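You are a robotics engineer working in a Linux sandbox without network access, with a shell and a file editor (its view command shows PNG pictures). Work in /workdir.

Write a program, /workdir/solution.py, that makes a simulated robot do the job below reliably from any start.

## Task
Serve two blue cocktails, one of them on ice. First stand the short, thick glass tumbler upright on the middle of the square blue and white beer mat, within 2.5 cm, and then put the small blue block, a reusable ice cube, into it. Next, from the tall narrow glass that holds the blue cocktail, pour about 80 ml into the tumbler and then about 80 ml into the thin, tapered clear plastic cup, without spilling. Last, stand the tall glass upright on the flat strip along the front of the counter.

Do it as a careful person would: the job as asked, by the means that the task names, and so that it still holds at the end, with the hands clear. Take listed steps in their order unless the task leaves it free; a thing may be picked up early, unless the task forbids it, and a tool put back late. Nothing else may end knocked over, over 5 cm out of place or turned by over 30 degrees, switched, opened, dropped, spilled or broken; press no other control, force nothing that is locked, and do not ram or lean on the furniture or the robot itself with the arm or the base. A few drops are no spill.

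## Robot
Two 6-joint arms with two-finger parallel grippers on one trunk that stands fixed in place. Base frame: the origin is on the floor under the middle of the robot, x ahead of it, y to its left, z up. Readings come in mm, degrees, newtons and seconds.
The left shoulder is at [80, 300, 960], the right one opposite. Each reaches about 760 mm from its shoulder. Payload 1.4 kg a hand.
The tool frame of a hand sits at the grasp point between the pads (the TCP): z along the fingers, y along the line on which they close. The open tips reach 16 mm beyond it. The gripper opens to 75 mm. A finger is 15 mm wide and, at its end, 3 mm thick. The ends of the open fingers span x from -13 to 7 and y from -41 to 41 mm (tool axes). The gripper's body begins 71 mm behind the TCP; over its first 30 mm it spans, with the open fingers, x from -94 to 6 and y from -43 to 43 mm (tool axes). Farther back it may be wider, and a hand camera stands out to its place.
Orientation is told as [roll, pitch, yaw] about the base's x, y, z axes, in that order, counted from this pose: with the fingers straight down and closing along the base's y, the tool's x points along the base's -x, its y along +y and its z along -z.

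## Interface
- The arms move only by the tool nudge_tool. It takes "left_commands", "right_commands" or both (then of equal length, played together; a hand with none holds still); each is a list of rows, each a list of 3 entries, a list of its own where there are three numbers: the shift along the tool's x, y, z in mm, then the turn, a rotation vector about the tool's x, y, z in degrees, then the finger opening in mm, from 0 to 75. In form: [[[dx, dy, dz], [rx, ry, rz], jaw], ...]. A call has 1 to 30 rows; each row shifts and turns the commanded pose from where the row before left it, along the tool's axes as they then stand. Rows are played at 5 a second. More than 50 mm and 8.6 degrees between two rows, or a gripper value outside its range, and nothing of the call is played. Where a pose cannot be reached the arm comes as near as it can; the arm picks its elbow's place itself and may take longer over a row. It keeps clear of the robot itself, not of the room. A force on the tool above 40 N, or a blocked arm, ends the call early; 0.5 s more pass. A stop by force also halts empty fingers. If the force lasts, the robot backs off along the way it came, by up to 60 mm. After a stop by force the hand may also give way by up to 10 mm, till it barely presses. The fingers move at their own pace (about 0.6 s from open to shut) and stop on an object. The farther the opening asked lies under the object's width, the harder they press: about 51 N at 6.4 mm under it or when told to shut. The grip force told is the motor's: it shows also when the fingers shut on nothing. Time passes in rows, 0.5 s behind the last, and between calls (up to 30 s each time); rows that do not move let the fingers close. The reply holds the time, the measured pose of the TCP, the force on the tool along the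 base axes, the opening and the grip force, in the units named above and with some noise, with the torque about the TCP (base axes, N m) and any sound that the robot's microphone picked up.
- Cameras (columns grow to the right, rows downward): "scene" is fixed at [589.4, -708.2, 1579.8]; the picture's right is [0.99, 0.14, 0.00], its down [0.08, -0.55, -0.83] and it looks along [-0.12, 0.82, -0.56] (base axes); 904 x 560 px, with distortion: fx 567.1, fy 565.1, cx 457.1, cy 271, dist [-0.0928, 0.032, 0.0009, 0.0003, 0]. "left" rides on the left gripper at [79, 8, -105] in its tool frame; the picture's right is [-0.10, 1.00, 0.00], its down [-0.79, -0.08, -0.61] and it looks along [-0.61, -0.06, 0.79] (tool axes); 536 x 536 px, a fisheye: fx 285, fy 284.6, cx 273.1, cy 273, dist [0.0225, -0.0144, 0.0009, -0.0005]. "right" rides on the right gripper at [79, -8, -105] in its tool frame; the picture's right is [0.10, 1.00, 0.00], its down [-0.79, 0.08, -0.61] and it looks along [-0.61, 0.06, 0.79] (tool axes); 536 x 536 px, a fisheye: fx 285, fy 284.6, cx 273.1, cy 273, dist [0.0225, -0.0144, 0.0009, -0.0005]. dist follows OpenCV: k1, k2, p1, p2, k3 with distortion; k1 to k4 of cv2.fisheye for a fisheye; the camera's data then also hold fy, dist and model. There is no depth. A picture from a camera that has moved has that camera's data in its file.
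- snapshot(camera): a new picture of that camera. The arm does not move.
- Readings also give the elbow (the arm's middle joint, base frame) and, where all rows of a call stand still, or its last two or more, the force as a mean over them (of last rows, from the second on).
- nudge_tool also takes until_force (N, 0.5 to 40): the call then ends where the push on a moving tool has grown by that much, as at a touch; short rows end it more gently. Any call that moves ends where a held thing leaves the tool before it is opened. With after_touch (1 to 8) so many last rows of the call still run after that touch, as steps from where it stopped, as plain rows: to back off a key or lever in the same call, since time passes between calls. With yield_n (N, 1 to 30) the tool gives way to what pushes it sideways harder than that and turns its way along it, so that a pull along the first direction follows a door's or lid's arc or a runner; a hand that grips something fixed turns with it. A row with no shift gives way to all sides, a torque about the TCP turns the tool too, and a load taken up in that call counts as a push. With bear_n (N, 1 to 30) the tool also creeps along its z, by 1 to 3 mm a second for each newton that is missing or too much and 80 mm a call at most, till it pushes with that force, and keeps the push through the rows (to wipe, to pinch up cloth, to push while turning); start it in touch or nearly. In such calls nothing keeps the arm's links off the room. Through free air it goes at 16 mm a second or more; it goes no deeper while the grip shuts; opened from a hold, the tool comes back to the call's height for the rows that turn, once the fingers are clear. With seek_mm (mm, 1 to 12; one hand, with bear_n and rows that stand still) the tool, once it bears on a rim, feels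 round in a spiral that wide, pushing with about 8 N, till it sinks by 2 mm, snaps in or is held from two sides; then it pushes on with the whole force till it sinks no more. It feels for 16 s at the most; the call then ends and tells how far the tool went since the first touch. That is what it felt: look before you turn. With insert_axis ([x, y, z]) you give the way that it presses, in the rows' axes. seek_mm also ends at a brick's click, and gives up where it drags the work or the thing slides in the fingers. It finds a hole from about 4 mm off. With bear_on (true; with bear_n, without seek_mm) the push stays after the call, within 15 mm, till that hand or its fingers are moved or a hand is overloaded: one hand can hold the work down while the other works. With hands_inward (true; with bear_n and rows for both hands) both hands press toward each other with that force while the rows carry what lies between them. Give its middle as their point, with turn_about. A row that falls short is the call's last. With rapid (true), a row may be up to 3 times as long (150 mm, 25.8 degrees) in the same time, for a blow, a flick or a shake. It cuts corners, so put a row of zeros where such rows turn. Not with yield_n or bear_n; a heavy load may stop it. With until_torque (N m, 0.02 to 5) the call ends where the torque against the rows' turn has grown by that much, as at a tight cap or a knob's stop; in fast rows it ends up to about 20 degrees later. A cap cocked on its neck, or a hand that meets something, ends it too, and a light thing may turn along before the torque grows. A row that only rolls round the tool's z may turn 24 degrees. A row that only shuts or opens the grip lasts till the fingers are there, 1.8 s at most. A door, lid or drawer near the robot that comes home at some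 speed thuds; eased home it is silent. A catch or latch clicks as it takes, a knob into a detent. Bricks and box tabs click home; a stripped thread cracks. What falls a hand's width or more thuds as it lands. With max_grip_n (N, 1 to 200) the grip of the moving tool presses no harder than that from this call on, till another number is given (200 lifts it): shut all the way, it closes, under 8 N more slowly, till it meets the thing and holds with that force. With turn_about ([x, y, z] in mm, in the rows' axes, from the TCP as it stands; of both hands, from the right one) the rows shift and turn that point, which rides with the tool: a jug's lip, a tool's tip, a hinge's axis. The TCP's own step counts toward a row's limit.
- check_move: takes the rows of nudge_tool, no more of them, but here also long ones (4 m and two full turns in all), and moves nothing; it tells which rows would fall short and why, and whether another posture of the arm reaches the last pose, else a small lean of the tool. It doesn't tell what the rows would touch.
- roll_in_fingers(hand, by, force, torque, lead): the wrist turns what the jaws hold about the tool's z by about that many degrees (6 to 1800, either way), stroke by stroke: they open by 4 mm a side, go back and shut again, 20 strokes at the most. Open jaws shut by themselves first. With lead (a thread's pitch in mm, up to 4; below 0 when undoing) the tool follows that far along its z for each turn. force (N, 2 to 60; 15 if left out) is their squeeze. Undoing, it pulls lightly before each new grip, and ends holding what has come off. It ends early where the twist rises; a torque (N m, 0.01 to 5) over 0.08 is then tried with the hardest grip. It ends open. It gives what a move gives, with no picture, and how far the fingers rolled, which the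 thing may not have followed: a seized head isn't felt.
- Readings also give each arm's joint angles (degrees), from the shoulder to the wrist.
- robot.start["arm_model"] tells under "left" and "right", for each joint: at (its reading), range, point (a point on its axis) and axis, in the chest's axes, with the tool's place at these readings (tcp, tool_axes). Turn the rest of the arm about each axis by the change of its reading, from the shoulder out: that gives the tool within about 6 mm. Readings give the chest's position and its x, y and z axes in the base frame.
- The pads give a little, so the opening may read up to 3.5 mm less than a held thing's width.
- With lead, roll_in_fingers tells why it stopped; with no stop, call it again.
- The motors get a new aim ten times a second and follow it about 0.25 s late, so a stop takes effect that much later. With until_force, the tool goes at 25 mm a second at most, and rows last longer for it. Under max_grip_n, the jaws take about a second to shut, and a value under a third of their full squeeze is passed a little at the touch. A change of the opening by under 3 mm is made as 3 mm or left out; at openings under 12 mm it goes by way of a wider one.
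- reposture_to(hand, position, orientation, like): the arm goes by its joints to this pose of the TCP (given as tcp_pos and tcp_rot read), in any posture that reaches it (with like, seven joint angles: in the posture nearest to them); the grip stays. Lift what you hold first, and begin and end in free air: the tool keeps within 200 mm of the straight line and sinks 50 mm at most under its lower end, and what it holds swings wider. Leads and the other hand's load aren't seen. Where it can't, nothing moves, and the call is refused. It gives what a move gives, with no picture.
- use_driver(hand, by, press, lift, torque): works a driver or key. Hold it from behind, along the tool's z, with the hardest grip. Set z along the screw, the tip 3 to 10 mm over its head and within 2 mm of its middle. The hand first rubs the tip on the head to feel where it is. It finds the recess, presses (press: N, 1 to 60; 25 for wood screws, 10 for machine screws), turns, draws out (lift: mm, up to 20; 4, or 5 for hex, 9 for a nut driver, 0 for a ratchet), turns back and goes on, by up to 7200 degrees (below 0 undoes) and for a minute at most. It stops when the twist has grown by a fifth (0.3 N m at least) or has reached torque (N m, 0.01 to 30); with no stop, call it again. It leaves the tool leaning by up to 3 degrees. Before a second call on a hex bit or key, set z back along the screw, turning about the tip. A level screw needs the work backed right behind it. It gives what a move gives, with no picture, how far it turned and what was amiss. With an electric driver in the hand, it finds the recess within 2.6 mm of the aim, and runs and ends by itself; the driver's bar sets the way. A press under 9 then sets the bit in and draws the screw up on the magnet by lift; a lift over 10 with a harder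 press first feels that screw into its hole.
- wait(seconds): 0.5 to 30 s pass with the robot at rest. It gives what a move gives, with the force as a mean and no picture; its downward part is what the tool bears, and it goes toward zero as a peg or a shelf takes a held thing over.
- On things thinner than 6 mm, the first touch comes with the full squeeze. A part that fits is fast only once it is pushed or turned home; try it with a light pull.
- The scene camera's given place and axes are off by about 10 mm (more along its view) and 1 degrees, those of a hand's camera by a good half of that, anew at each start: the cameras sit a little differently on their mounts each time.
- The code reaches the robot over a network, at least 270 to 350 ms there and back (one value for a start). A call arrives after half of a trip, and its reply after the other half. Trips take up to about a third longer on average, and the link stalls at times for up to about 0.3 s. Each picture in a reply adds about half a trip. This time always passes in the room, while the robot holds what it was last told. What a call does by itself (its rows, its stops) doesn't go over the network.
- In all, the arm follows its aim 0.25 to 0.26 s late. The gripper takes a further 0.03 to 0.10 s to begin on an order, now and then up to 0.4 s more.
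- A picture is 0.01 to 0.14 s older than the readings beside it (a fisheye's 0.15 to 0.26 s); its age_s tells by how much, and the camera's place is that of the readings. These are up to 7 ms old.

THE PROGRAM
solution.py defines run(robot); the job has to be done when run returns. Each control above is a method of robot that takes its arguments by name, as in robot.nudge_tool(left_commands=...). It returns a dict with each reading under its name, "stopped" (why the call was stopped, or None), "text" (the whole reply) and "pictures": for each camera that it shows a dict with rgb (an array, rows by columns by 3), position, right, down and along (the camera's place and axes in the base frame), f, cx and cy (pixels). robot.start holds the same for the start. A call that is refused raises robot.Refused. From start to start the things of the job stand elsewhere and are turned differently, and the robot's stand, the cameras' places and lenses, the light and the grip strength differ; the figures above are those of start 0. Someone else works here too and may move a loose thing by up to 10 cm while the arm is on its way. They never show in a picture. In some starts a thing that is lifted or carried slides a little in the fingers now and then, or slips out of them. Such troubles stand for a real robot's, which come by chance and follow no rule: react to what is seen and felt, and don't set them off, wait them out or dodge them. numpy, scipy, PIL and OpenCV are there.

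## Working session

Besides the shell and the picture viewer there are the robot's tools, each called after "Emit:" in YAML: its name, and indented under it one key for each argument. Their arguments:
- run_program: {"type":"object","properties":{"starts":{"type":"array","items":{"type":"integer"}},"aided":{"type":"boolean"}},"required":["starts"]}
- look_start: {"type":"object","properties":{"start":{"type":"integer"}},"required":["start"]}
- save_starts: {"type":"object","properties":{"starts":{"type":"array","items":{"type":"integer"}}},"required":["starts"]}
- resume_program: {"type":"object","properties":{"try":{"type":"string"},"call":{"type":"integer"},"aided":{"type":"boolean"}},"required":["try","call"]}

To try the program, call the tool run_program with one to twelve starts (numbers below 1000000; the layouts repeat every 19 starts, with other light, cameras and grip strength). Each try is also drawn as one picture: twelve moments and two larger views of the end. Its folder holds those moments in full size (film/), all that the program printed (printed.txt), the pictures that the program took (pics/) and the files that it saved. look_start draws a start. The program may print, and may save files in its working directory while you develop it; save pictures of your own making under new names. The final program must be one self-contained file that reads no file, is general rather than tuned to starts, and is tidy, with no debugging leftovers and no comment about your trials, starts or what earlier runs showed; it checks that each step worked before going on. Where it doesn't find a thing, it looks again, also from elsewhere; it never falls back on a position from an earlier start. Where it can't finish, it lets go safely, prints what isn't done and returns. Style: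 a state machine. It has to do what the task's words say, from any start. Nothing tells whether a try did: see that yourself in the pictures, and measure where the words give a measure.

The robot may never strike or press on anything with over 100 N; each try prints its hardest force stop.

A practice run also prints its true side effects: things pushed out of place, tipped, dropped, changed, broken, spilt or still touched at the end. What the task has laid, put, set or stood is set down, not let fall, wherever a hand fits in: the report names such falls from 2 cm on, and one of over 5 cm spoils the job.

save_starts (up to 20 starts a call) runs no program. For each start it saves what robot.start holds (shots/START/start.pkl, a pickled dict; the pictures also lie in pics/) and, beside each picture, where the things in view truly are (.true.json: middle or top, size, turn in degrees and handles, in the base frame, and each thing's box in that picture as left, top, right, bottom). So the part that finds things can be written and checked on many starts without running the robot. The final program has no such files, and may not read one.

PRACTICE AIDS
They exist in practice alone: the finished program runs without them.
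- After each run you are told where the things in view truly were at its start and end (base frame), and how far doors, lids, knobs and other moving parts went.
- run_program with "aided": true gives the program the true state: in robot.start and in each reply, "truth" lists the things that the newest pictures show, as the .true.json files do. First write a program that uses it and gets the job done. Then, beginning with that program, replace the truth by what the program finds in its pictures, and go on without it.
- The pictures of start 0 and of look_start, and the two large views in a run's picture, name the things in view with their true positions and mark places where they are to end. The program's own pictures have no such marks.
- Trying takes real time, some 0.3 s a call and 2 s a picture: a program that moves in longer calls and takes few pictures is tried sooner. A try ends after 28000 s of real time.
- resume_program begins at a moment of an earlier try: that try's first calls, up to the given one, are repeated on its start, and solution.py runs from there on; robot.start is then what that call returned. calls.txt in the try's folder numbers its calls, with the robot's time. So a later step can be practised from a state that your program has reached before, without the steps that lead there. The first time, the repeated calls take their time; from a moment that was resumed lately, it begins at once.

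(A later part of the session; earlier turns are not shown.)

View /tmp/m0.png

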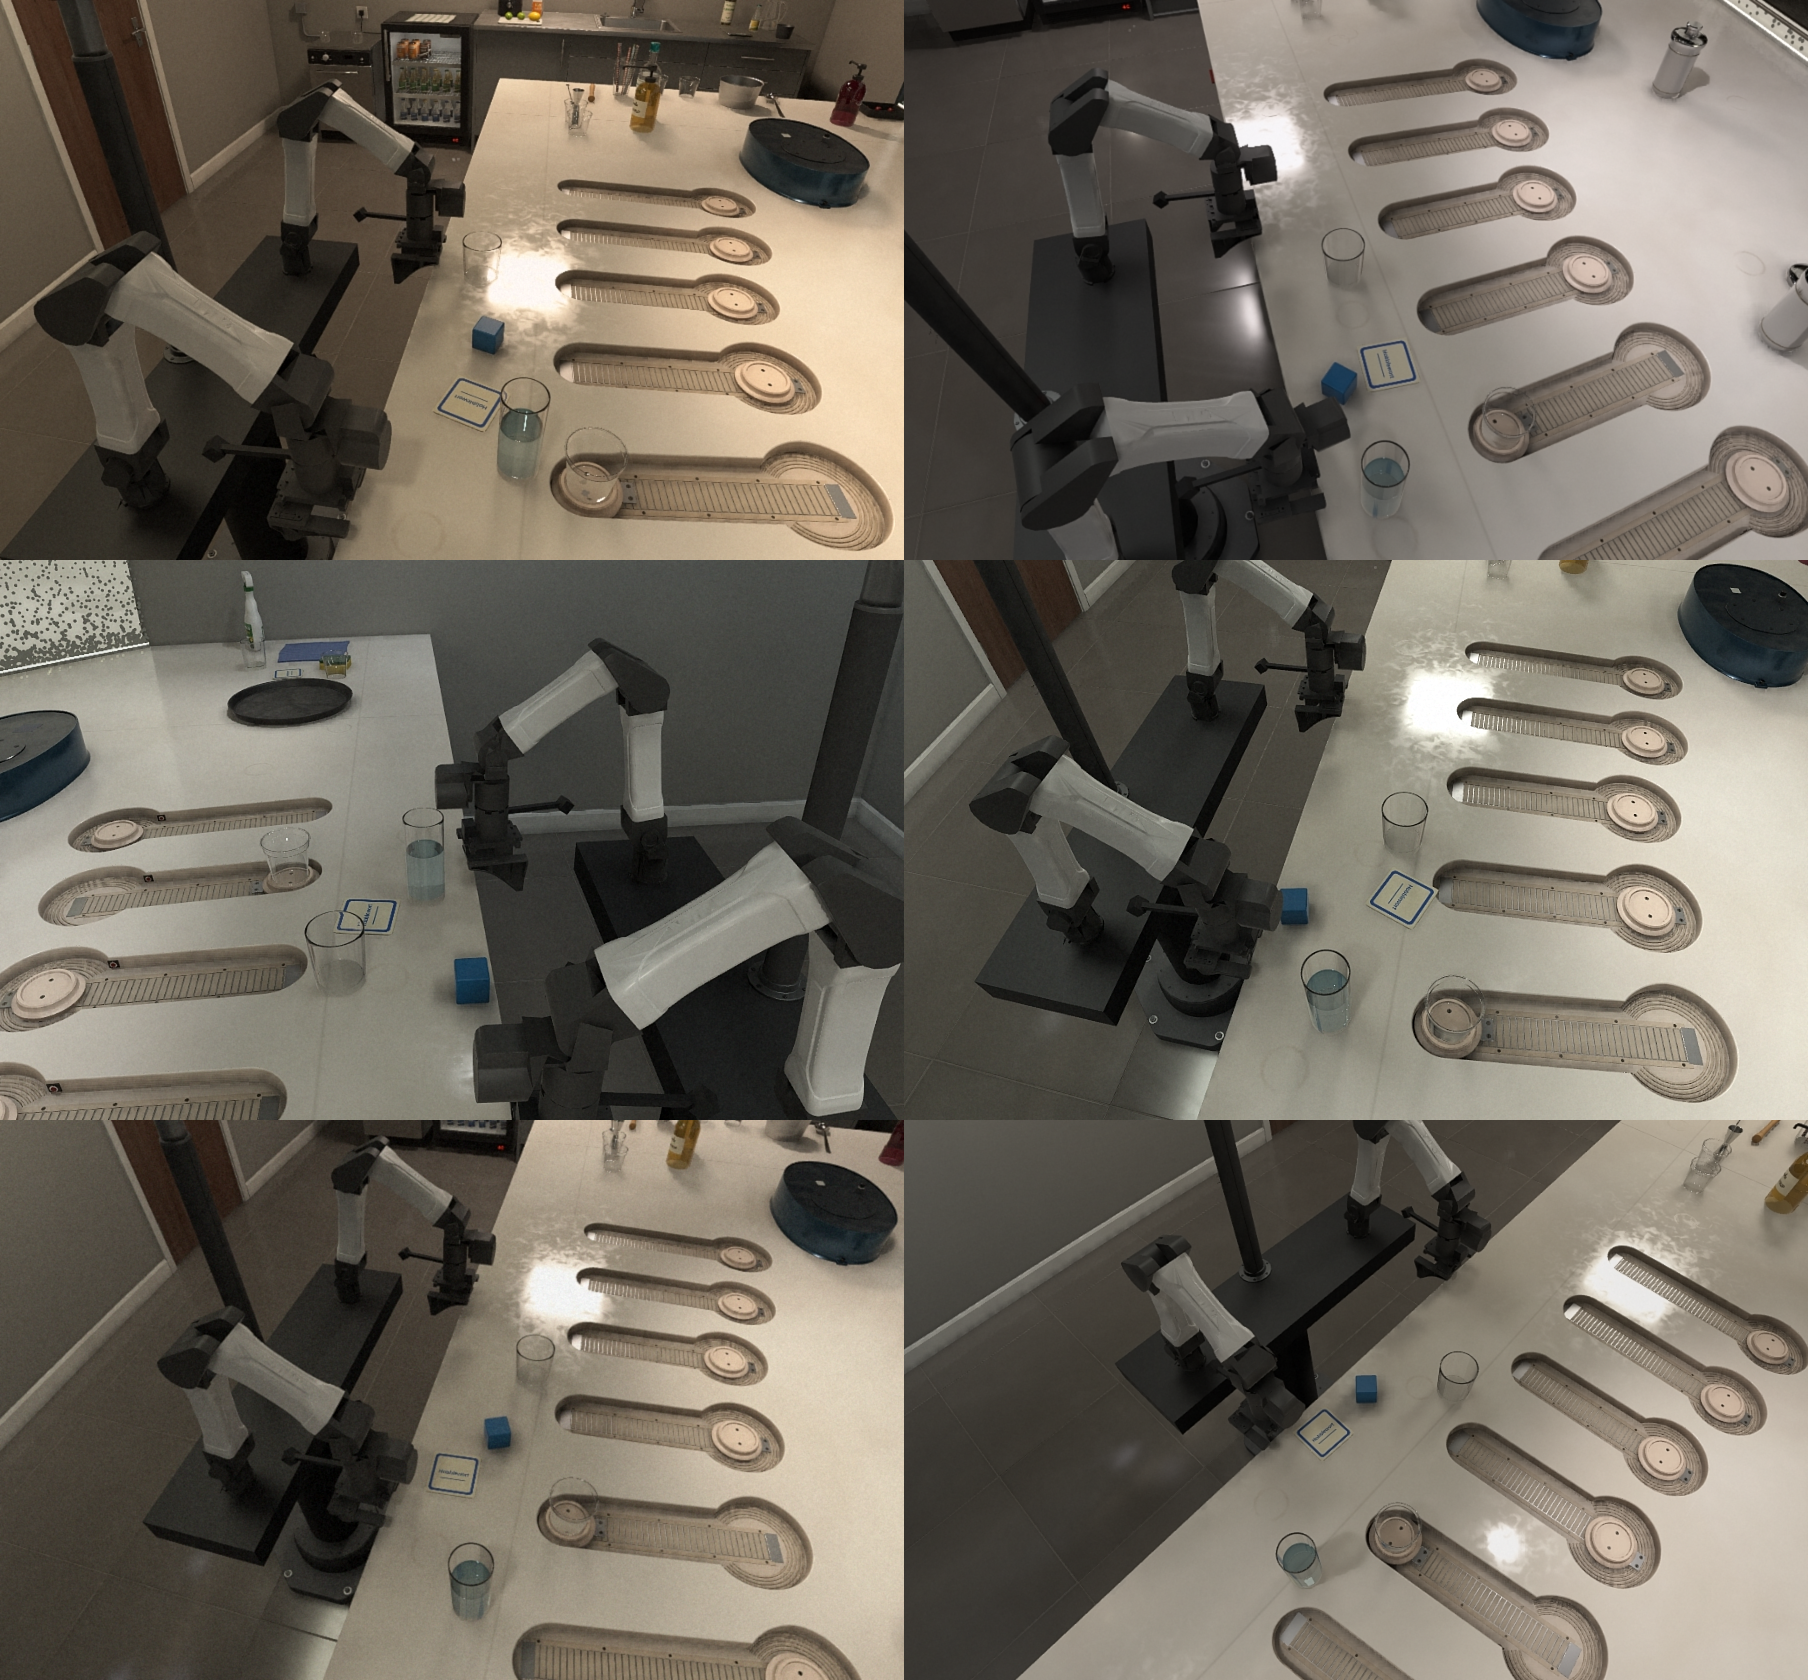

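View /tmp/m1.png

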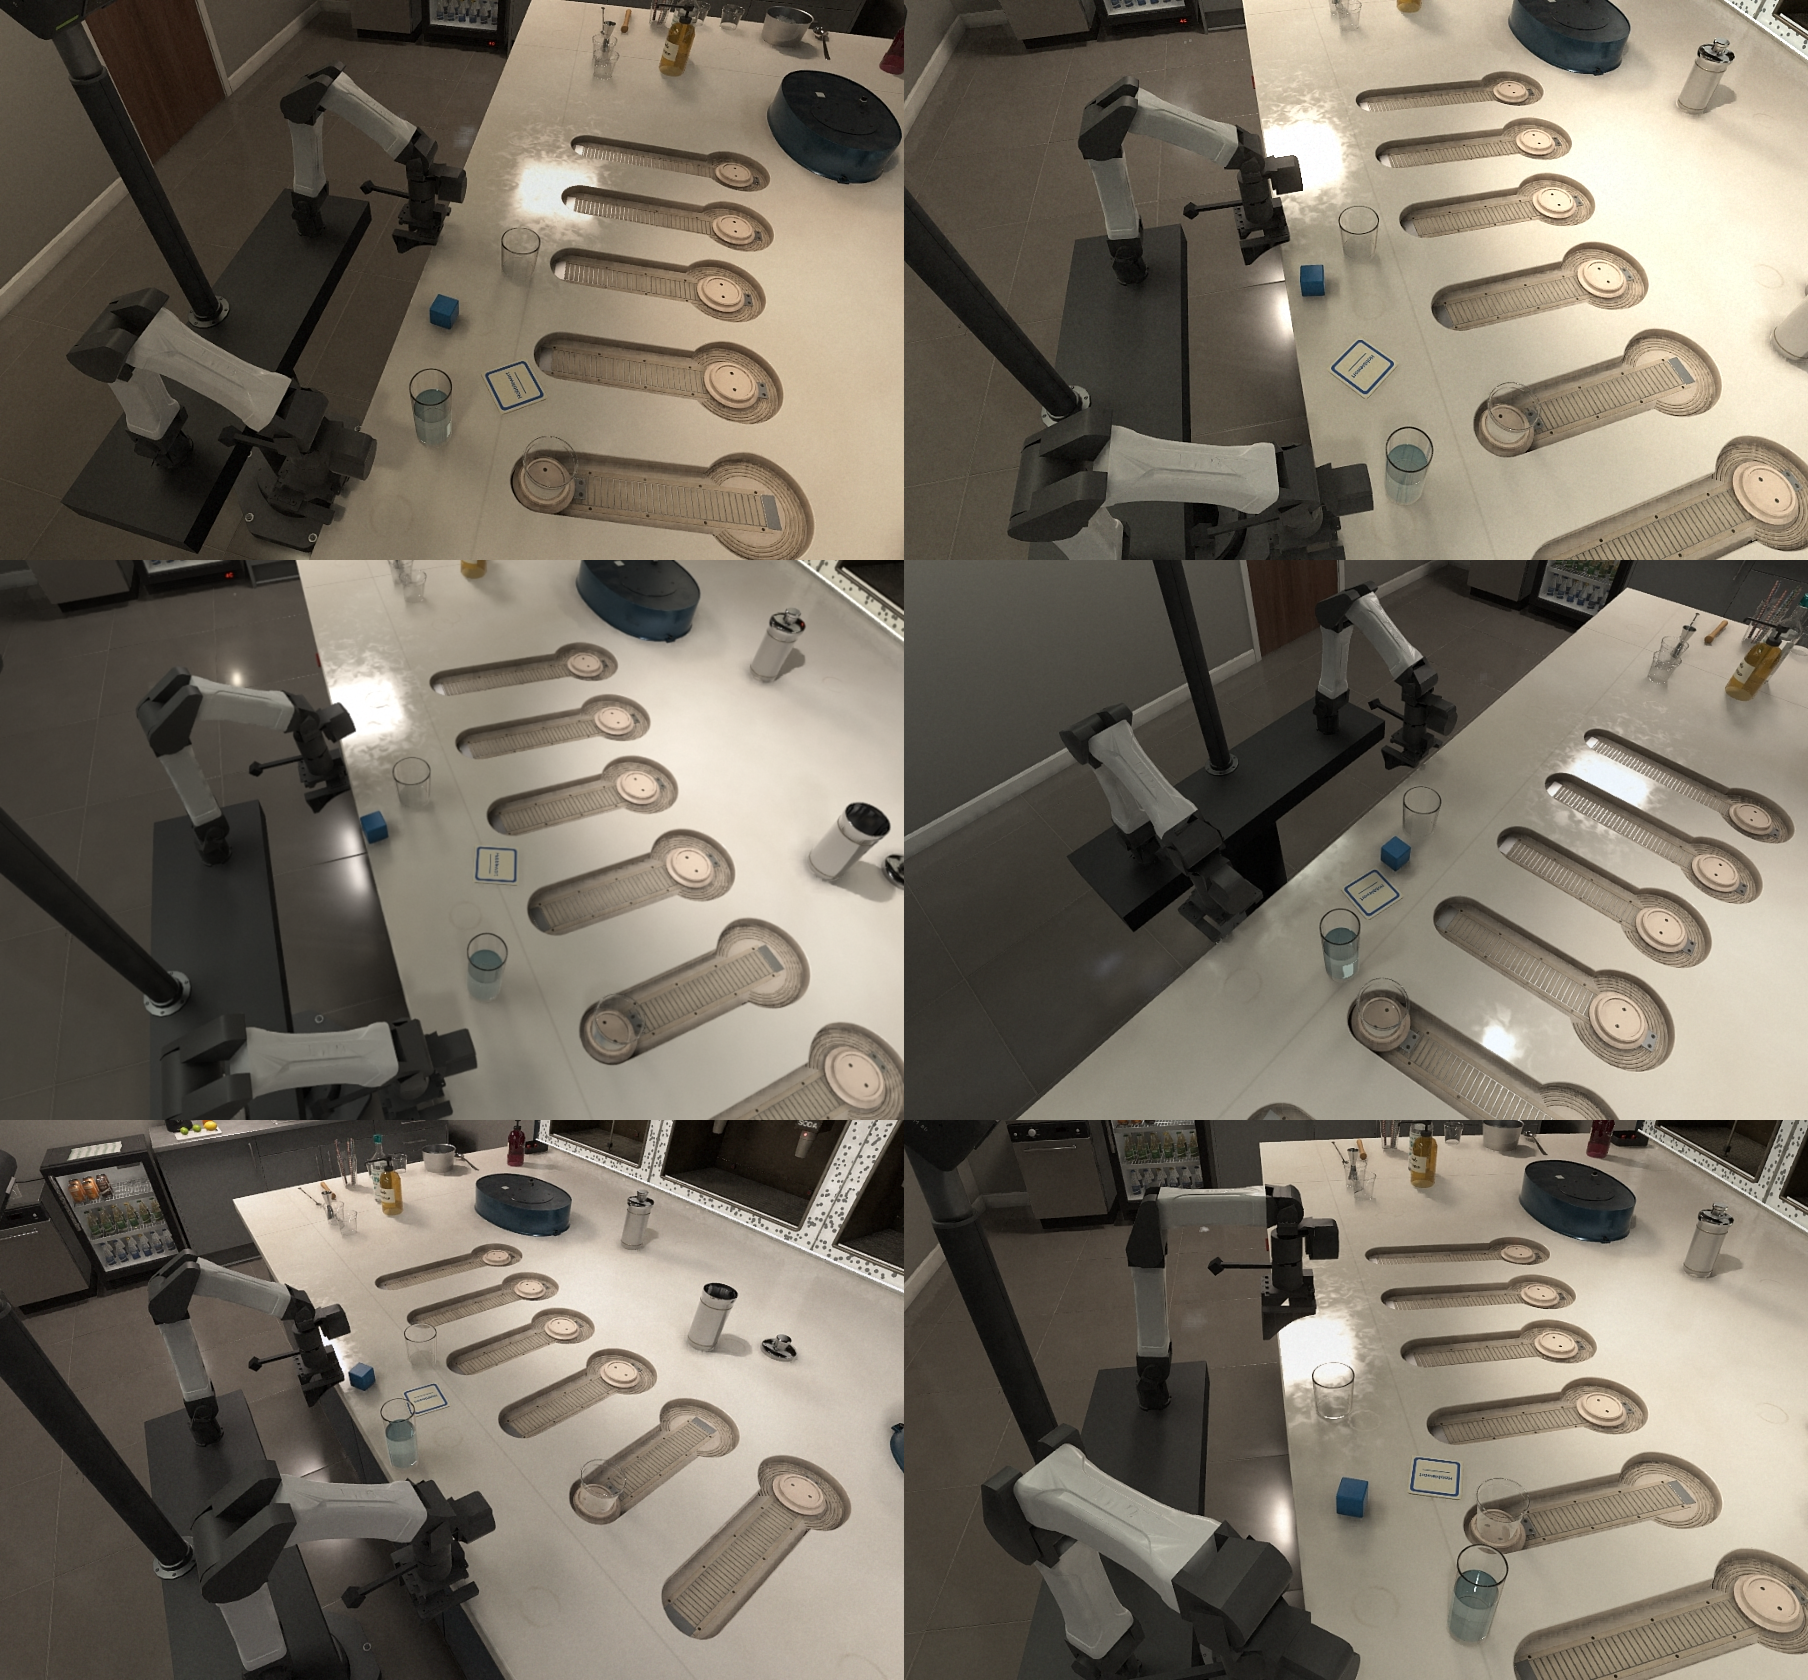

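View /tmp/m2.png

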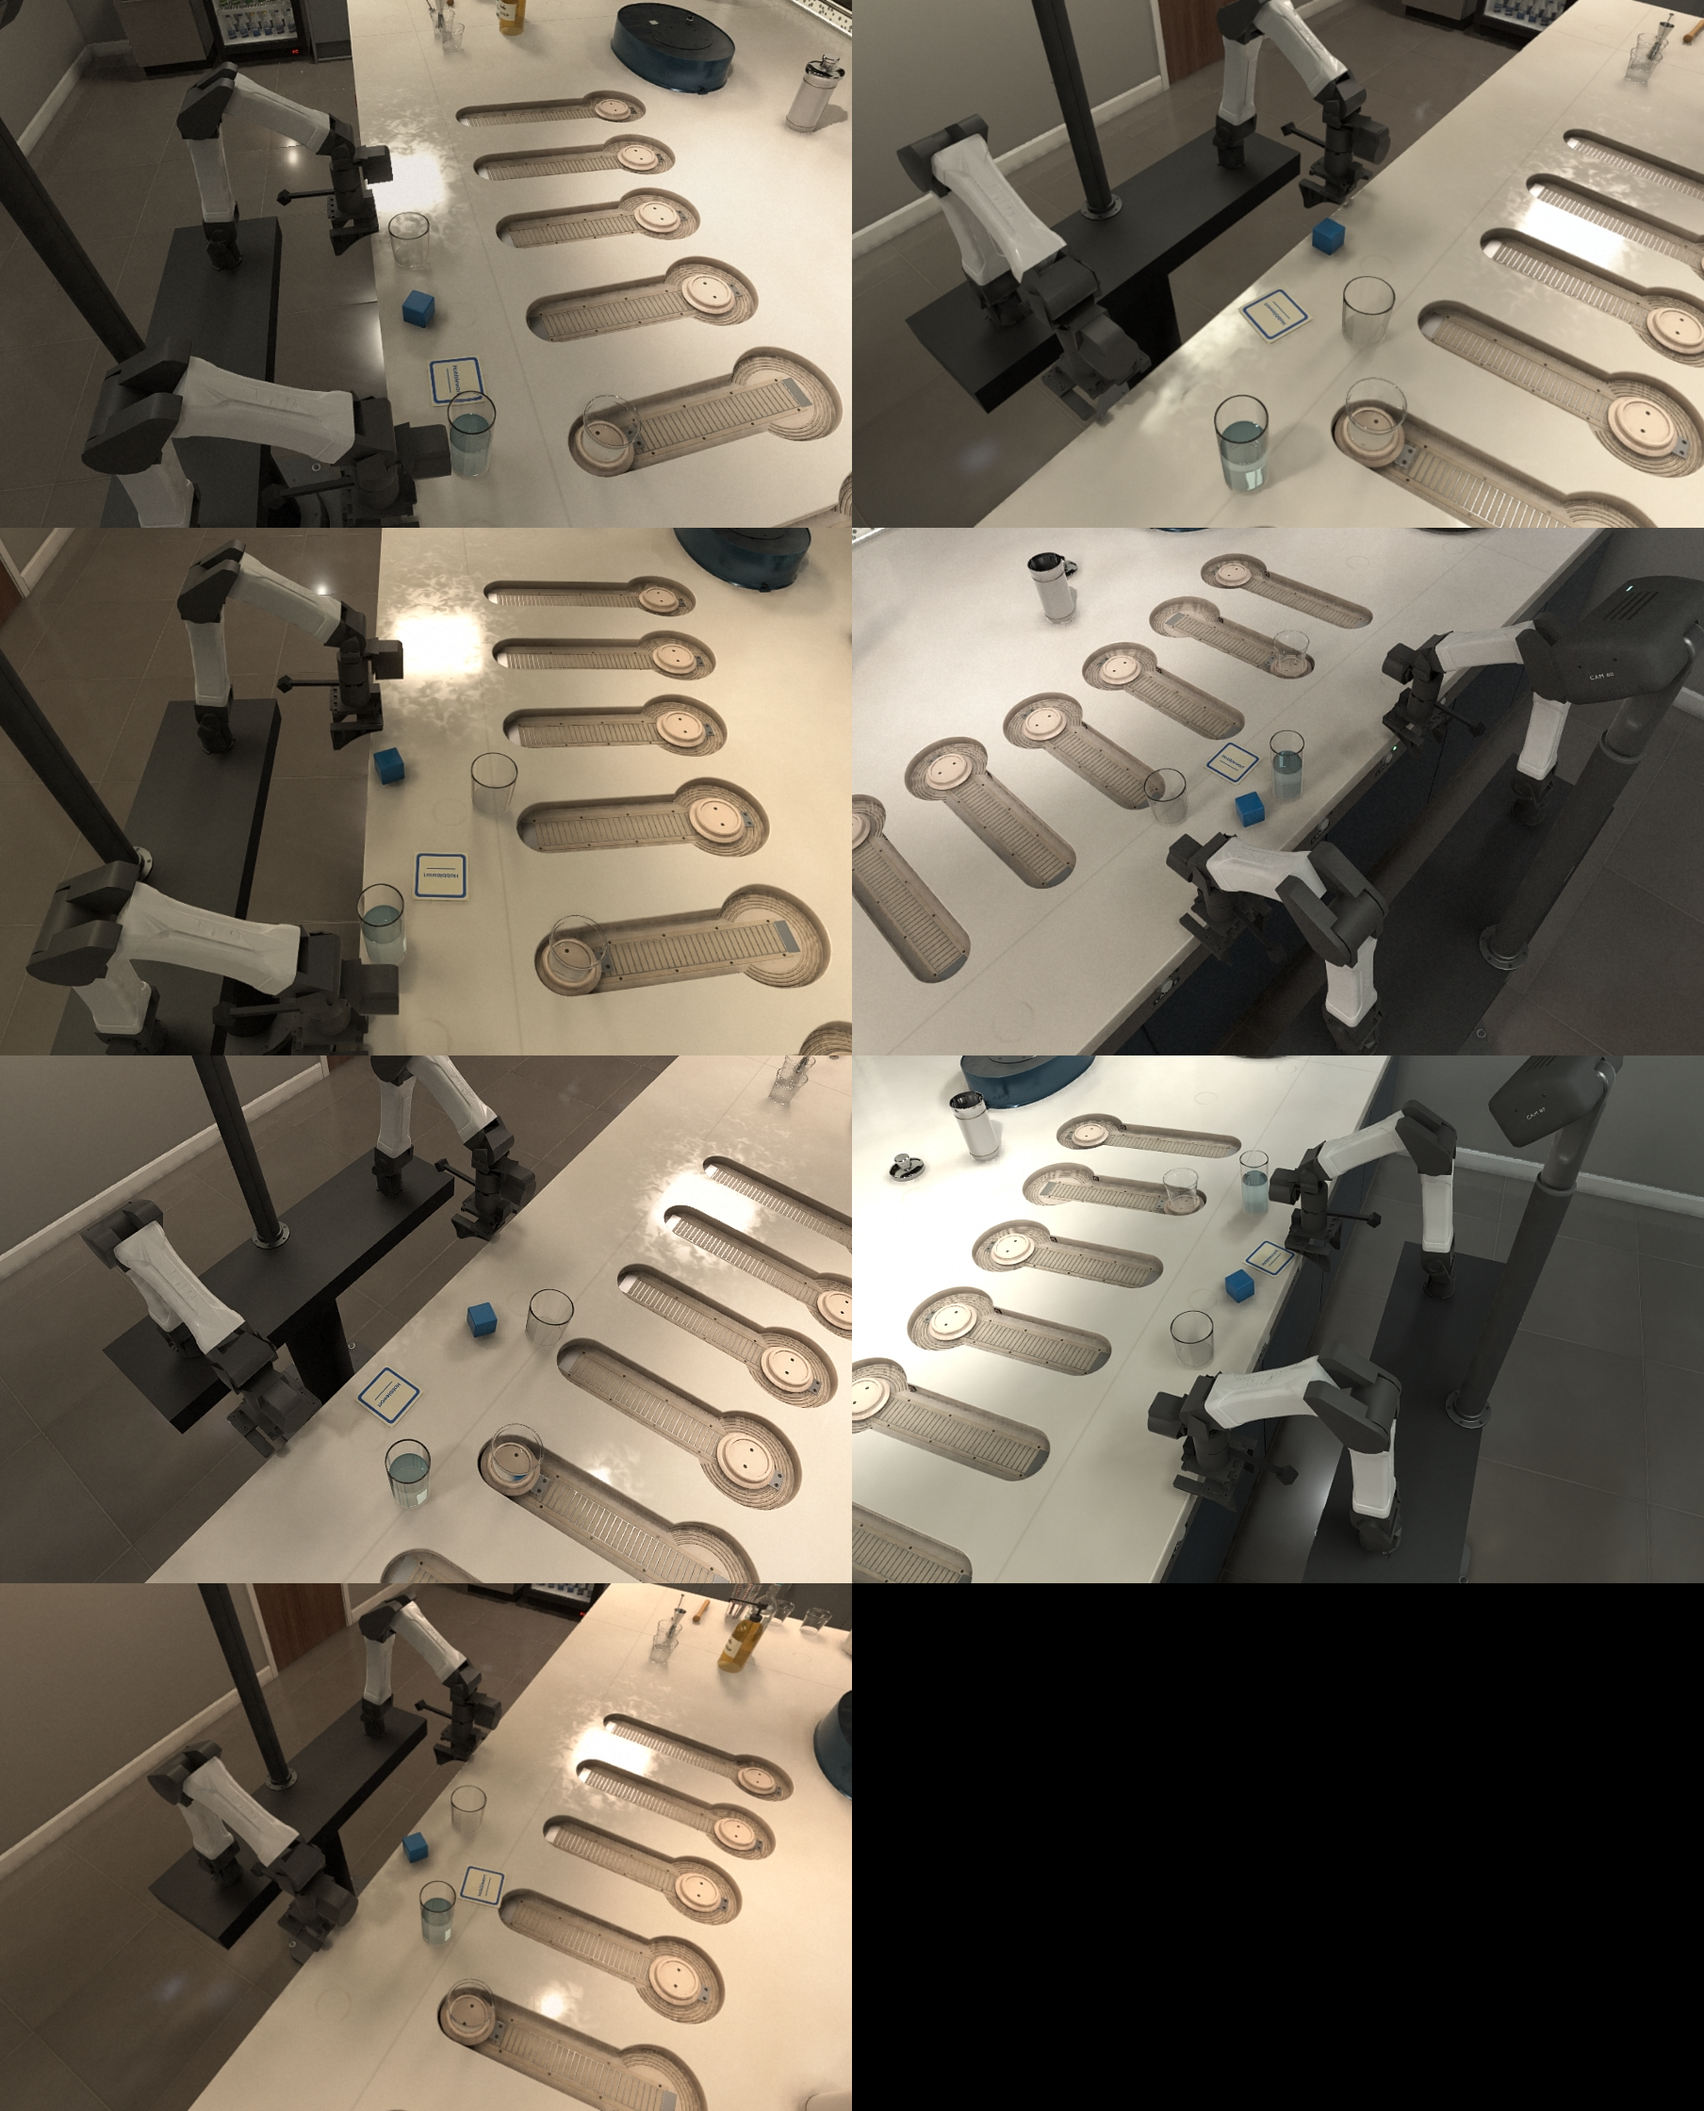

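```bash
cd /workdir; mkdir -p dev; cat > dev/kin.py <<'E'
import numpy as np
from scipy.spatial.transform import Rotation as Rot
R0=np.diag([-1.,1.,-1.])
def rpy2R(r): return Rot.from_euler('xyz',r,degrees=True).as_matrix()@R0
def R2rpy(R): return Rot.from_matrix(R@R0).as_euler('xyz',degrees=True)
def rv(v):
    v=np.asarray(v,float); a=np.linalg.norm(v)
    if a<1e-12: return np.eye(3)
    k=v/a; K=np.array([[0,-k[2],k[1]],[k[2],0,-k[0]],[-k[1],k[0],0]])
    return np.eye(3)+np.sin(a)*K+(1-np.cos(a))*K@K
class Arm:
    def __init__(s,m,chest):
        s.idx=[i for i in range(7) if np.linalg.norm(m['axis'][i])>0.5]
        s.at=np.radians([m['at'][i] for i in s.idx])
        s.rng=np.radians([m['range'][i] for i in s.idx])
        s.pt=np.array([m['point'][i] for i in s.idx])+chest
        s.ax=np.array([m['axis'][i] for i in s.idx]); s.ax/=np.linalg.norm(s.ax,axis=1)[:,None]
        s.tcp=np.array(m['tcp'])+chest
        s.R=np.array(m['tool_axes']).T
    def fk(s,q,full=False):
        R=np.eye(3); t=np.zeros(3); P=[];A=[]
        for i in range(6):
            P.append(R@s.pt[i]+t); A.append(R@s.ax[i])
            Ri=rv(s.ax[i]*(q[i]-s.at[i]))
            t=t+R@(s.pt[i]-Ri@s.pt[i]); R=R@Ri
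        p=R@s.tcp+t
        if full: return p,R@s.R,np.array(P),np.array(A)
        return p,R@s.R
    def ik(s,p,R,q0=None,it=60):
        q=s.at.copy() if q0 is None else np.array(q0,float)
        for k in range(it):
            pp,RR,P,A=s.fk(q,True)
            e=np.r_[p-pp,200*Rot.from_matrix(R@RR.T).as_rotvec()]
            if np.linalg.norm(e)<0.05: break
            J=np.vstack([np.cross(A,pp-P).T,200*A.T])
            dq=np.linalg.solve(J.T@J+25*np.eye(6),J.T@e)
            dq*=min(1,0.4/np.abs(dq).max())
            q=np.clip(q+dq,s.rng[:,0],s.rng[:,1])
        return q,np.linalg.norm(e)
E
cat > /tmp/t.py <<'E'
import sys; sys.path.insert(0,'/workdir/dev')
from kin import *
import pickle
d=pickle.load(open('/workdir/shots/0/start.pkl','rb'))
A=Arm(d['arm_model']['right'],np.array(d['chest position']))
np.set_printoptions(precision=0,suppress=True,linewidth=200)
for pitch in (0,-20,-45,-60,-75,-90):
  print('pitch',pitch)
  for x in (400,450,500,550,600,650,700,750):
    row=[]
    for z in (920,980,1050,1150):
        q,e=A.ik(np.array([x,-300,z]),rpy2R([0,pitch,0]))
        row.append(f"{np.degrees(q[1:4])} {e:4.0f}")
    print(x,row)
E
python3 /tmp/t.py
python3 -c "
from PIL import Image
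W=Image.new('RGB',(1800,1200))
im=Image.open('shots/2/pics/000_scene.png')
W.paste(im.crop((230,230,500,460)).resize((1080,920),Image.LANCZOS),(0,0))
W.paste(im.crop((420,140,590,350)).resize((680,840),Image.LANCZOS),(1100,0))
W.save('/tmp/a.png')"
```

```text
pitch 0
400 ['[26. 87. 68.]    0', '[25. 74. 81.]    0', '[32. 45. 88.]   84', '[27. 28. 81.]  214']
450 ['[38. 68. 74.]    0', '[40. 51. 88.]    7', '[42. 27. 87.]  170', '[32. 27. 80.]  181']
500 ['[55. 37. 88.]    0', '[53. 27. 86.]  115', '[45. 27. 81.]  132', '[36. 27. 79.]  153']
550 ['[62. 27. 80.]   61', '[55. 27. 79.]   83', '[48. 27. 79.]  106', '[40. 27. 78.]  140']
600 ['[63. 27. 78.]   59', '[58. 27. 78.]   79', '[51. 27. 78.]  105', '[43. 27. 78.]  146']
650 ['[65. 27. 77.]   95', '[60. 27. 77.]  107', '[54. 27. 77.]  129', '[46. 27. 77.]  169']
700 ['[66. 27. 77.]  142', '[61. 27. 77.]  149', '[56. 27. 77.]  166', '[49. 27. 77.]  203']
750 ['[67. 27. 77.]  192', '[63. 27. 77.]  197', '[58. 27. 77.]  210', '[51. 27. 77.]  242']
pitch -20
400 ['[  8. 110.  42.]    0', '[ 6. 98. 56.]    0', '[ 8. 80. 72.]    0', '[32. 11. 88.]  114']
450 ['[18. 97. 45.]    0', '[17. 85. 58.]    0', '[20. 64. 75.]    0', '[29. 27. 84.]  129']
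500 ['[29. 81. 49.]    0', '[29. 68. 63.]    0', '[36. 40. 84.]    0', '[33. 27. 80.]   93']
550 ['[42. 61. 57.]    0', '[46. 41. 74.]    0', '[46. 27. 80.]   46', '[37. 27. 78.]   76']
600 ['[70.  9. 81.]    3', '[55. 27. 77.]   24', '[49. 27. 77.]   46', '[41. 27. 77.]   90']
650 ['[63. 27. 70.]   48', '[57. 27. 75.]   71', '[51. 27. 77.]   89', '[44. 27. 77.]  126']
700 ['[64. 27. 67.]   92', '[59. 27. 72.]  113', '[54. 27. 76.]  140', '[46. 27. 77.]  170']
750 ['[66. 27. 65.]  136', '[61. 27. 70.]  156', '[56. 27. 74.]  184', '[49. 27. 76.]  217']
pitch -45
400 ['[-11. 138.   8.]    0', '[-15. 127.  23.]    0', '[-15. 111.  39.]    0', '[-8. 81. 62.]    0']
450 ['[  0. 128.   7.]    0', '[ -4. 117.  22.]    0', '[ -4. 102.  38.]    0', '[ 3. 71. 62.]    0']
500 ['[ 11. 116.   8.]    0', '[  7. 106.  22.]    0', '[ 7. 91. 38.]    0', '[15. 56. 64.]    0']
550 ['[ 21. 103.  11.]    0', '[18. 93. 24.]    0', '[18. 76. 40.]    0', '[33. 28. 74.]    0']
600 ['[31. 87. 16.]    0', '[29. 77. 29.]    0', '[31. 57. 46.]    0', '[38. 27. 70.]   30']
650 ['[43. 68. 24.]    0', '[43. 54. 38.]    0', '[60.  5. 69.]    4', '[41. 27. 66.]   63']
700 ['[61. 35. 39.]    0', '[59. 27. 49.]   14', '[53. 27. 55.]   45', '[45. 27. 62.]   98']
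750 ['[67. 27. 41.]   38', '[61. 27. 46.]   57', '[55. 27. 52.]   85', '[47. 27. 59.]  136']
pitch -60
400 ['[-18. 153. -16.]    0', '[-25. 143.   2.]    0', '[-27. 128.  19.]    0', '[-21. 101.  40.]    0']
450 ['[ -5. 144. -19.]    0', '[-12. 134.  -2.]    0', '[-15. 120.  15.]    0', '[-11.  94.  37.]    0']
500 ['[  6. 133. -19.]    0', '[ -1. 124.  -4.]    0', '[ -4. 111.  13.]    0', '[-1. 85. 36.]    0']
550 ['[ 16. 121. -16.]    0', '[ 10. 113.  -3.]    0', '[  7. 100.  13.]    0', '[10. 73. 37.]    0']
600 ['[ 25. 107. -12.]    0', '[20. 99.  0.]    0', '[18. 86. 16.]    0', '[23. 55. 41.]    0']
650 ['[35. 92. -7.]    0', '[31. 84.  5.]    0', '[30. 69. 21.]    0', '[49. 10. 60.]    2']
700 ['[46. 73.  1.]    0', '[44. 63. 13.]    0', '[46. 43. 31.]    0', '[45. 27. 48.]   39']
750 ['[61. 44. 14.]    0', '[67. 19. 34.]    0', '[57. 27. 36.]   28', '[48. 27. 44.]   76']
pitch -75
400 ['[-14. 167. -48.]    0', '[-29. 158. -23.]    0', '[-35. 144.  -4.]    0', '[-33. 120.  18.]    0']
450 ['[ -1. 157. -51.]    0', '[-15. 150. -30.]    0', '[-22. 137. -10.]    0', '[-22. 114.  13.]    0']
500 ['[  9. 146. -50.]    0', '[ -2. 140. -32.]    0', '[-10. 128. -14.]    0', '[-11. 107.   9.]    0']
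550 ['[ 18. 134. -47.]    0', '[  8. 128. -32.]    0', '[  1. 118. -15.]    0', '[-0. 97.  8.]    0']
600 ['[ 26. 121. -42.]    0', '[ 18. 116. -29.]    0', '[ 12. 106. -13.]    0', '[11. 85.  9.]    0']
650 ['[ 34. 107. -36.]    0', '[ 28. 102. -24.]    0', '[ 23.  92. -10.]    0', '[23. 69. 13.]    0']
700 ['[ 43.  91. -29.]    0', '[ 38.  86. -18.]    0', '[34. 75. -4.]    0', '[38. 46. 21.]    0']
750 ['[ 54.  71. -20.]    0', '[50. 65. -9.]    0', '[49. 51.  6.]    0', '[51. 27. 27.]   22']
pitch -90
400 ['[ 13. 175. -88.]   54', '[-21. 171. -60.]    0', '[-38. 159. -31.]    0', '[-40. 137.  -6.]    0']
450 ['[ 18. 165. -88.]   25', '[ -5. 161. -66.]    0', '[-21. 151. -40.]    0', '[-28. 131. -14.]    0']
500 ['[ 23. 153. -86.]    0', '[  5. 150. -66.]    0', '[ -8. 142. -44.]    0', '[-16. 124. -18.]    0']
550 ['[ 28. 141. -79.]    0', '[ 14. 139. -63.]    0', '[  3. 132. -45.]    0', '[ -5. 115. -20.]    0']
600 ['[ 34. 128. -72.]    0', '[ 23. 126. -59.]    0', '[ 13. 120. -43.]    0', '[  6. 104. -20.]    0']
650 ['[ 41. 114. -65.]    0', '[ 31. 113. -54.]    0', '[ 23. 107. -39.]    0', '[ 17.  91. -18.]    0']
700 ['[ 48.  99. -57.]    0', '[ 40.  97. -47.]    0', '[ 33.  91. -34.]    0', '[ 29.  74. -13.]    0']
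750 ['[ 57.  81. -48.]    0', '[ 50.  79. -39.]    0', '[ 44.  72. -26.]    0', '[43. 51. -4.]    0']
```

View /tmp/a.png

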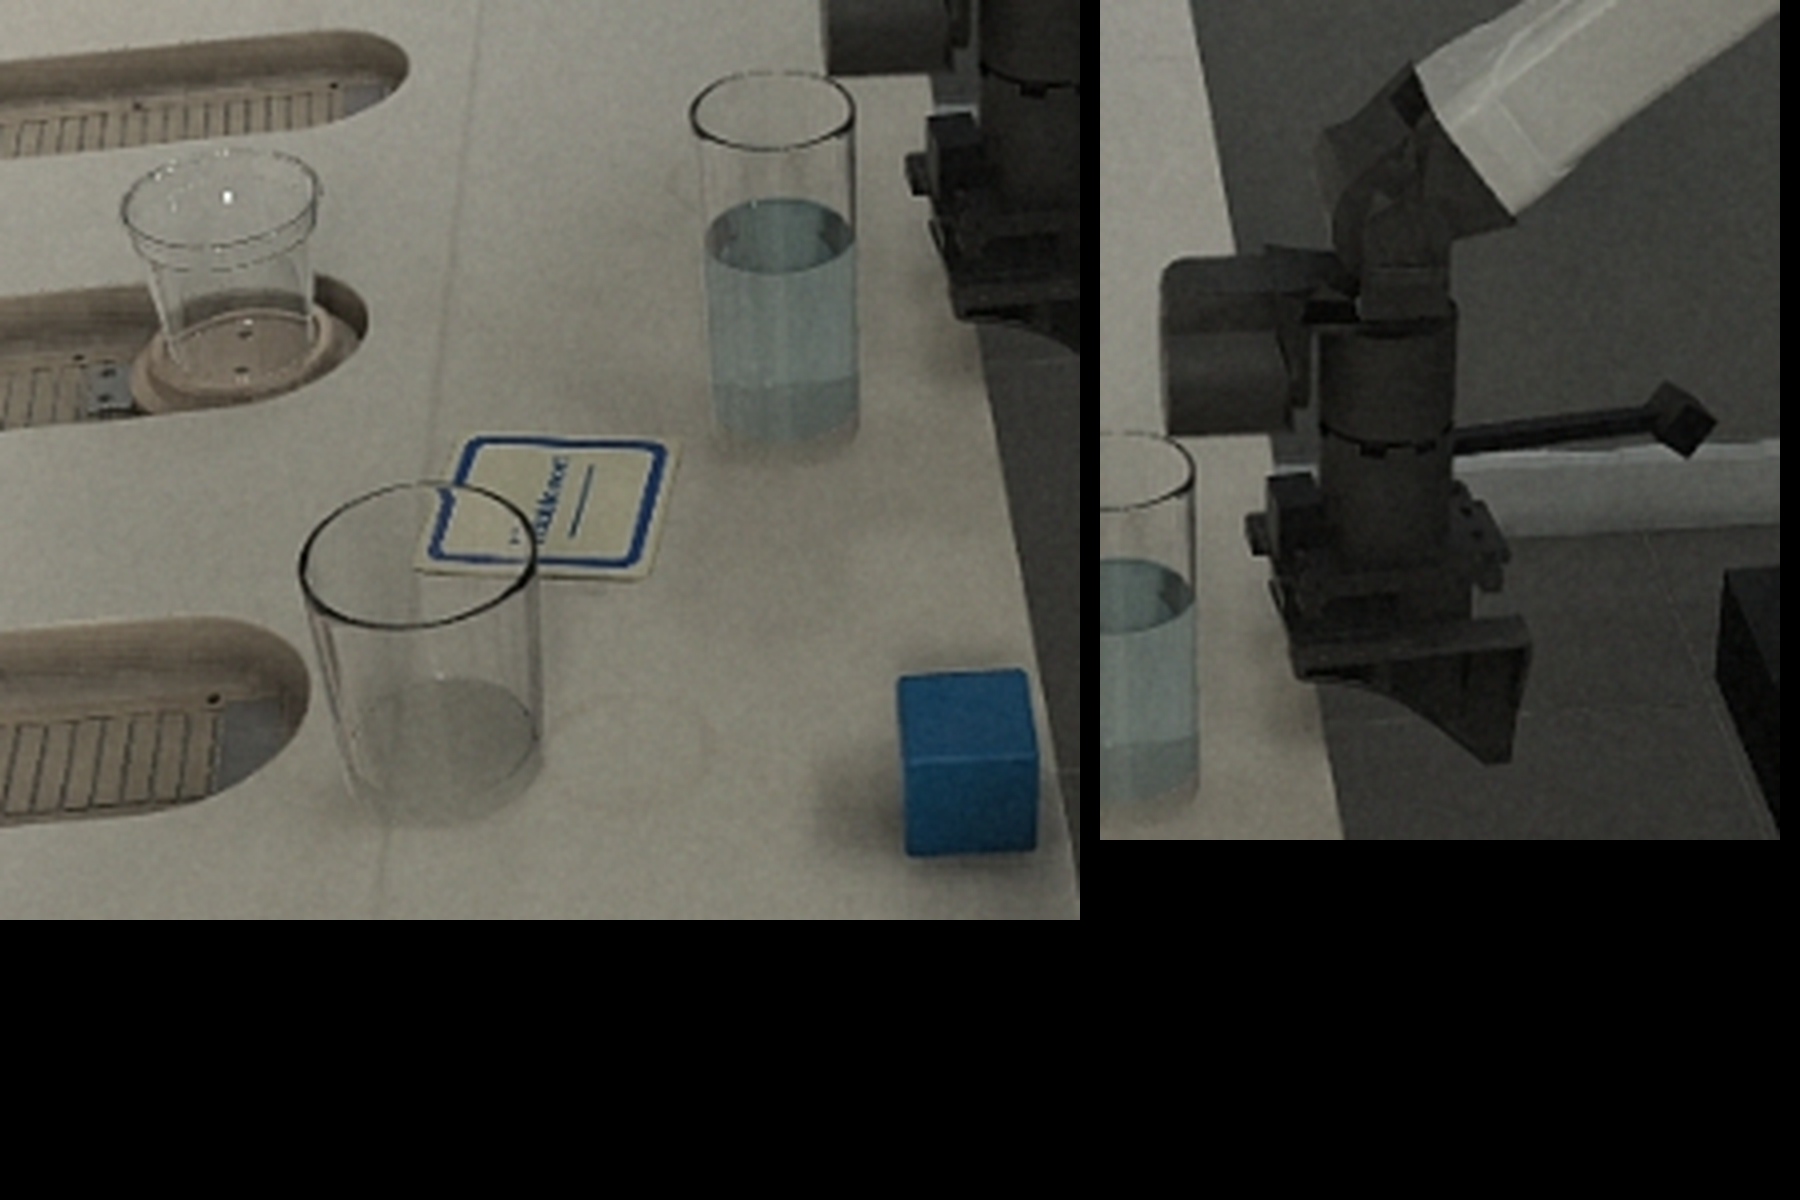

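```bash
cd /workdir; cat > dev/base0.py <<'E'
import pickle, time
class Hand:
    def __init__(s,robot,name):
        s.r=robot; s.n=name; st=robot.start
        s.arm=Arm(st['arm_model'][name],np.array([0,0,960.])) if 'arm_model' in st else None
        s.p=np.array(st[name+'_tcp_pos']); s.R=rpy2R(st[name+'_tcp_rot']); s.jaw=st[name+'_grip_width']; s.last=st
    def meas(s): return np.array(s.last[s.n+'_tcp_pos']),rpy2R(s.last[s.n+'_tcp_rot'])
    def rows(s,poses,step=25,turn=6):
        rows=[]; p,R=s.p,s.R
        for (p1,R1) in poses:
            p1=np.array(p1,float)
            w=Rot.from_matrix(R.T@R1).as_rotvec()
            n=max(1,int(np.ceil(max(np.linalg.norm(p1-p)/step,np.degrees(np.linalg.norm(w))/turn))))
            p0,Ra=p,R
            for k in range(1,n+1):
                pk=p0+(p1-p0)*k/n; Rk=Ra@rv(w*k/n)
                rows.append([(R.T@(pk-p)).tolist(),np.degrees(w/n).tolist(),float(s.jaw)])
                p,R=pk,Rk
        return rows,p,R
    def go(s,*poses,step=25,turn=6,**kw):
        rows,p,R=s.rows(poses,step,turn)
        for i in range(0,len(rows),30):
            s.last=s.r.nudge_tool(**{s.n+'_commands':rows[i:i+30]},**kw)
            rec(s.last)
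            if s.last['stopped']: print('STOP',s.last['stopped']); break
        s.p,s.R=p,R
        m,Rm=s.meas()
        print(s.n,'t',s.last['time'],'cmd',s.p.round(1),R2rpy(s.R).round(1),'err',(m-s.p).round(1),np.degrees(Rot.from_matrix(Rm@s.R.T).as_rotvec()).round(1),'F',s.last[s.n+'_contact_force'],'w',s.last[s.n+'_grip_width'],list(s.last['pictures']))
        return s.last
LOG=[]
def rec(r):
    LOG.append({k:(v if k!='pictures' else {c:{a:b for a,b in pc.items() if a!='rgb'} for c,pc in v.items()}) for k,v in r.items()})
    pickle.dump(LOG,open('log.pkl','wb'))
def ori(az,pitch,roll=0):
    return rv([0,0,np.radians(az)])@rv([np.radians(roll),0,0])@rpy2R([0,-pitch,0])
def truth(r,name):
    for t in r.get('truth',[]):
        if t['name']==name: return t
E
cat > dev/e1.py <<'E'
def run(robot):
    np.set_printoptions(suppress=True)
    print([a for a in dir(robot) if not a.startswith('_')])
    st=robot.start; rec(st)
    print(type(st['truth'])); print(str(st['truth'])[:1500])
    L=Hand(robot,'left'); R=Hand(robot,'right')
    r=R.go((R.p+[0,0,120],R.R))
    print(r['text'])
    for i in range(2): R.go((R.p,R.R))
    R.go(([330,-300,1120],ori(0,40)))
    L.go((L.p+[0,0,120],L.R),([330,300,1120],ori(0,40)))
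    r=robot.snapshot(camera='left'); rec(r); print(r['text'])
    L.go(([420,290,1060],ori(0,45)))
    R.go(([500,-220,1100],ori(12,55)))
    R.go(([530,-210,1030],ori(12,60)))
    R.go(([530,-210,1130],ori(12,60)),([650,-210,1100],ori(10,65)))
    R.go(([500,-130,1130],ori(20,45)))
    L.go(([420,290,1130],ori(0,45)),([500,100,1130],ori(-60,80)))
    R.go(([500,-60,1130],ori(10,80)))
    r=robot.snapshot(camera='left'); rec(r)
    print(robot.check_move(right_commands=[[[0,0,400],[0,0,0],75]])['text'])
E
cat dev/kin.py dev/base0.py dev/e1.py > solution.py
```

```text
(no output)
```

Emit:
run_program:
  starts: [0]
  aided: true

```text
start 0: the program ran to its end; ended at 29 s after 15 calls; force stops 0; side effects: none; picture: runs/002_start0/film.png
truly, at the start (base frame, mm): tumbler middle [488.0, 273.0, 946.0], turned -110.0 degrees; beer mat middle [515.0, -81.0, 901.0], turned 162.0 degrees; small block middle [526.0, 64.0, 922.0], turned 73.0 degrees; tall glass middle [598.0, -195.0, 975.0], turned -97.0 degrees; plastic cup middle [700.0, -205.0, 933.0], turned -90.0 degrees; counter front strip top [510.0, 200.0, 900.0], turned -90.0 degrees; third lane key middle [403.0, 286.0, 775.0], slid to -0.0 (shut 0.0, open 5.0); fifth lane key middle [403.0, -205.0, 775.0], slid to -0.0 (shut 0.0, open 5.0); sixth lane key middle [403.0, -448.0, 775.0], slid to -0.0 (shut 0.0, open 5.0); second lane key middle [403.0, 521.0, 775.0], slid to -0.0 (shut 0.0, open 5.0); fourth lane key middle [403.0, 43.0, 775.0], slid to -0.0 (shut 0.0, open 5.0); fifth cup carrier middle [701.0, -205.0, 886.0], slid to 334.8 (shut 0.0, open 335.0)
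truly, at the end (base frame, mm): tumbler middle [488.0, 273.0, 946.0], turned -110.0 degrees; beer mat middle [515.0, -81.0, 901.0], turned 162.0 degrees; small block middle [526.0, 64.0, 922.0], turned 73.0 degrees; tall glass middle [598.0, -195.0, 975.0], turned -97.0 degrees; plastic cup middle [700.0, -205.0, 933.0], turned -90.0 degrees; counter front strip top [510.0, 200.0, 900.0], turned -90.0 degrees; fifth cup carrier middle [701.0, -205.0, 886.0], slid to 334.8 (shut 0.0, open 335.0)
truly, parts that move: third lane key slides from 0 (shut) to 5 (open) mm: -0 at the start, -0 to -0 on the way, -0 at the end; fifth lane key slides from 0 (shut) to 5 (open) mm: -0 at the start, -0 to -0 on the way, -0 at the end; sixth lane key slides from 0 (shut) to 5 (open) mm: -0 at the start, -0 to -0 on the way, -0 at the end; second lane key slides from 0 (shut) to 5 (open) mm: -0 at the start, -0 to -0 on the way, -0 at the end; fourth lane key slides from 0 (shut) to 5 (open) mm: -0 at the start, -0 to -0 on the way, -0 at the end; fifth cup carrier slides from 0 (shut) to 335 (open) mm: 334.8 at the start, 334.8 to 334.8 on the way, 334.8 at the end
ond lane key', 'centre': [403.0, 521.0, 775.0], 'handles': [[398.0, 521.0, 775.0]], 'moves': 'slides', 'axis': [1.0, 0.0, 0.0], 'now': -0.0, 'sh
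right t 1.8 cmd [ 306.3 -300.3 1004.4] [ 0.3 -0.2  0. ] err [-3.3 -1.4 -2.9] [ 0.   0.8 -0.1] F [-1.2, 1.0, -3.9] w 75.0 []
time: 1.8
left_tcp_pos: [306.1, 302.0, 884.6]
left_tcp_rot: [0.2, -0.2, -0.1]
left_contact_force: [0.0, 0.0, 0.2]
left_torque: [0.0, 0.03, 0.04]
left_grip_width: 75.0
left_gripper_force: 0.1
left_joint angles: [-0.3, 7.9, 0.0, 118.4, 53.6, 90.2, -0.3]
left_elbow: [116.0, 300.2, 1221.0]
right_tcp_pos: [303.0, -301.7, 1001.5]
right_tcp_rot: [0.3, 0.6, -0.1]
right_contact_force: [-1.2, 1.0, -3.9]
right_torque: [0.0, -0.06, -0.05]
right_grip_width: 75.0
right_gripper_force: 0.0
right_joint angles: [-0.5, 3.9, 0.0, 95.8, 81.0, 89.7, -0.4]
right_elbow: [98.0, -300.0, 1223.1]
right joints allow a turn about the tool's z of: [120.0, -120.0]
chest position: [-0.1, -0.0, 960.1]
chest axes: [[1.0, 0.0, 0.0], [0.0, 1.0, 0.0], [0.0, 0.0, 1.0]]
right t 2.9 cmd [ 306.3 -300.3 1004.4] [ 0.3 -0.2  0. ] err [-3.2 -1.4 -2.9] [ 0.   0.8 -0.2] F [-0.2, 0.7, -1.7] w 75.0 []
right t 4.0 cmd [ 306.3 -300.3 1004.4] [ 0.3 -0.2  0. ] err [-3.1 -1.4 -2.8] [ 0.   0.8 -0.2] F [-0.1, 0.8, -1.8] w 75.0 []
right t 6.3 cmd [ 330. -300. 1120.] [ -0. -40.   0.] err [ 0.  -0.5 -0.9] [-0.1  0.5 -0.1] F [-0.6, -1.7, -2.0] w 75.0 []
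left t 9.6 cmd [ 330.  300. 1120.] [ -0. -40.   0.] err [-0.7  0.6 -0.6] [0.2 0.3 0.1] F [0.8, -1.4, 2.0] w 75.0 []
taken
left t 12.1 cmd [ 420.  290. 1060.] [ -0. -45.   0.] err [-1.6  0.1  4.5] [ 0.1 -0.2 -0.2] F [-2.1, 1.1, 0.1] w 75.0 []
right t 14.7 cmd [ 500. -220. 1100.] [  0. -55.  12.] err [-2.3 -1.5 -1.9] [ 0.1  0.6 -0.6] F [0.2, -0.7, -0.5] w 75.0 []
right t 16.4 cmd [ 530. -210. 1030.] [  0. -60.  12.] err [ 1.2 -2.   4.9] [ 0.1 -0.4 -0.2] F [-0.5, -0.8, 2.1] w 75.0 []
right t 19.1 cmd [ 650. -210. 1100.] [  0. -65.  10.] err [-4.  -0.9 -1.8] [-0.2  0.5  0. ] F [-9.2, -0.6, -3.9] w 75.0 []
right t 21.4 cmd [ 500. -130. 1130.] [  0. -45.  20.] err [-0.8 -0.2 -6.4] [-0.4  0.7  0.2] F [-4.1, -1.5, -6.2] w 75.0 []
left t 25.3 cmd [ 500.  100. 1130.] [ -0. -80. -60.] err [-3.   2.3 -1.9] [0.2 0.7 0.5] F [-6.2, 1.7, -3.2] w 75.0 []
right t 27.7 cmd [ 500.  -60. 1130.] [  0. -80.  10.] err [ 2.1  0.9 -4.9] [-0.1  0.8 -0. ] F [3.5, 0.2, 3.6] w 75.0 []
right hand would fall short: row 1 (row 1: the arm is stretched; short by 178.0 mm and 0.0 degrees; no clear posture reaches the last pose from here)
```

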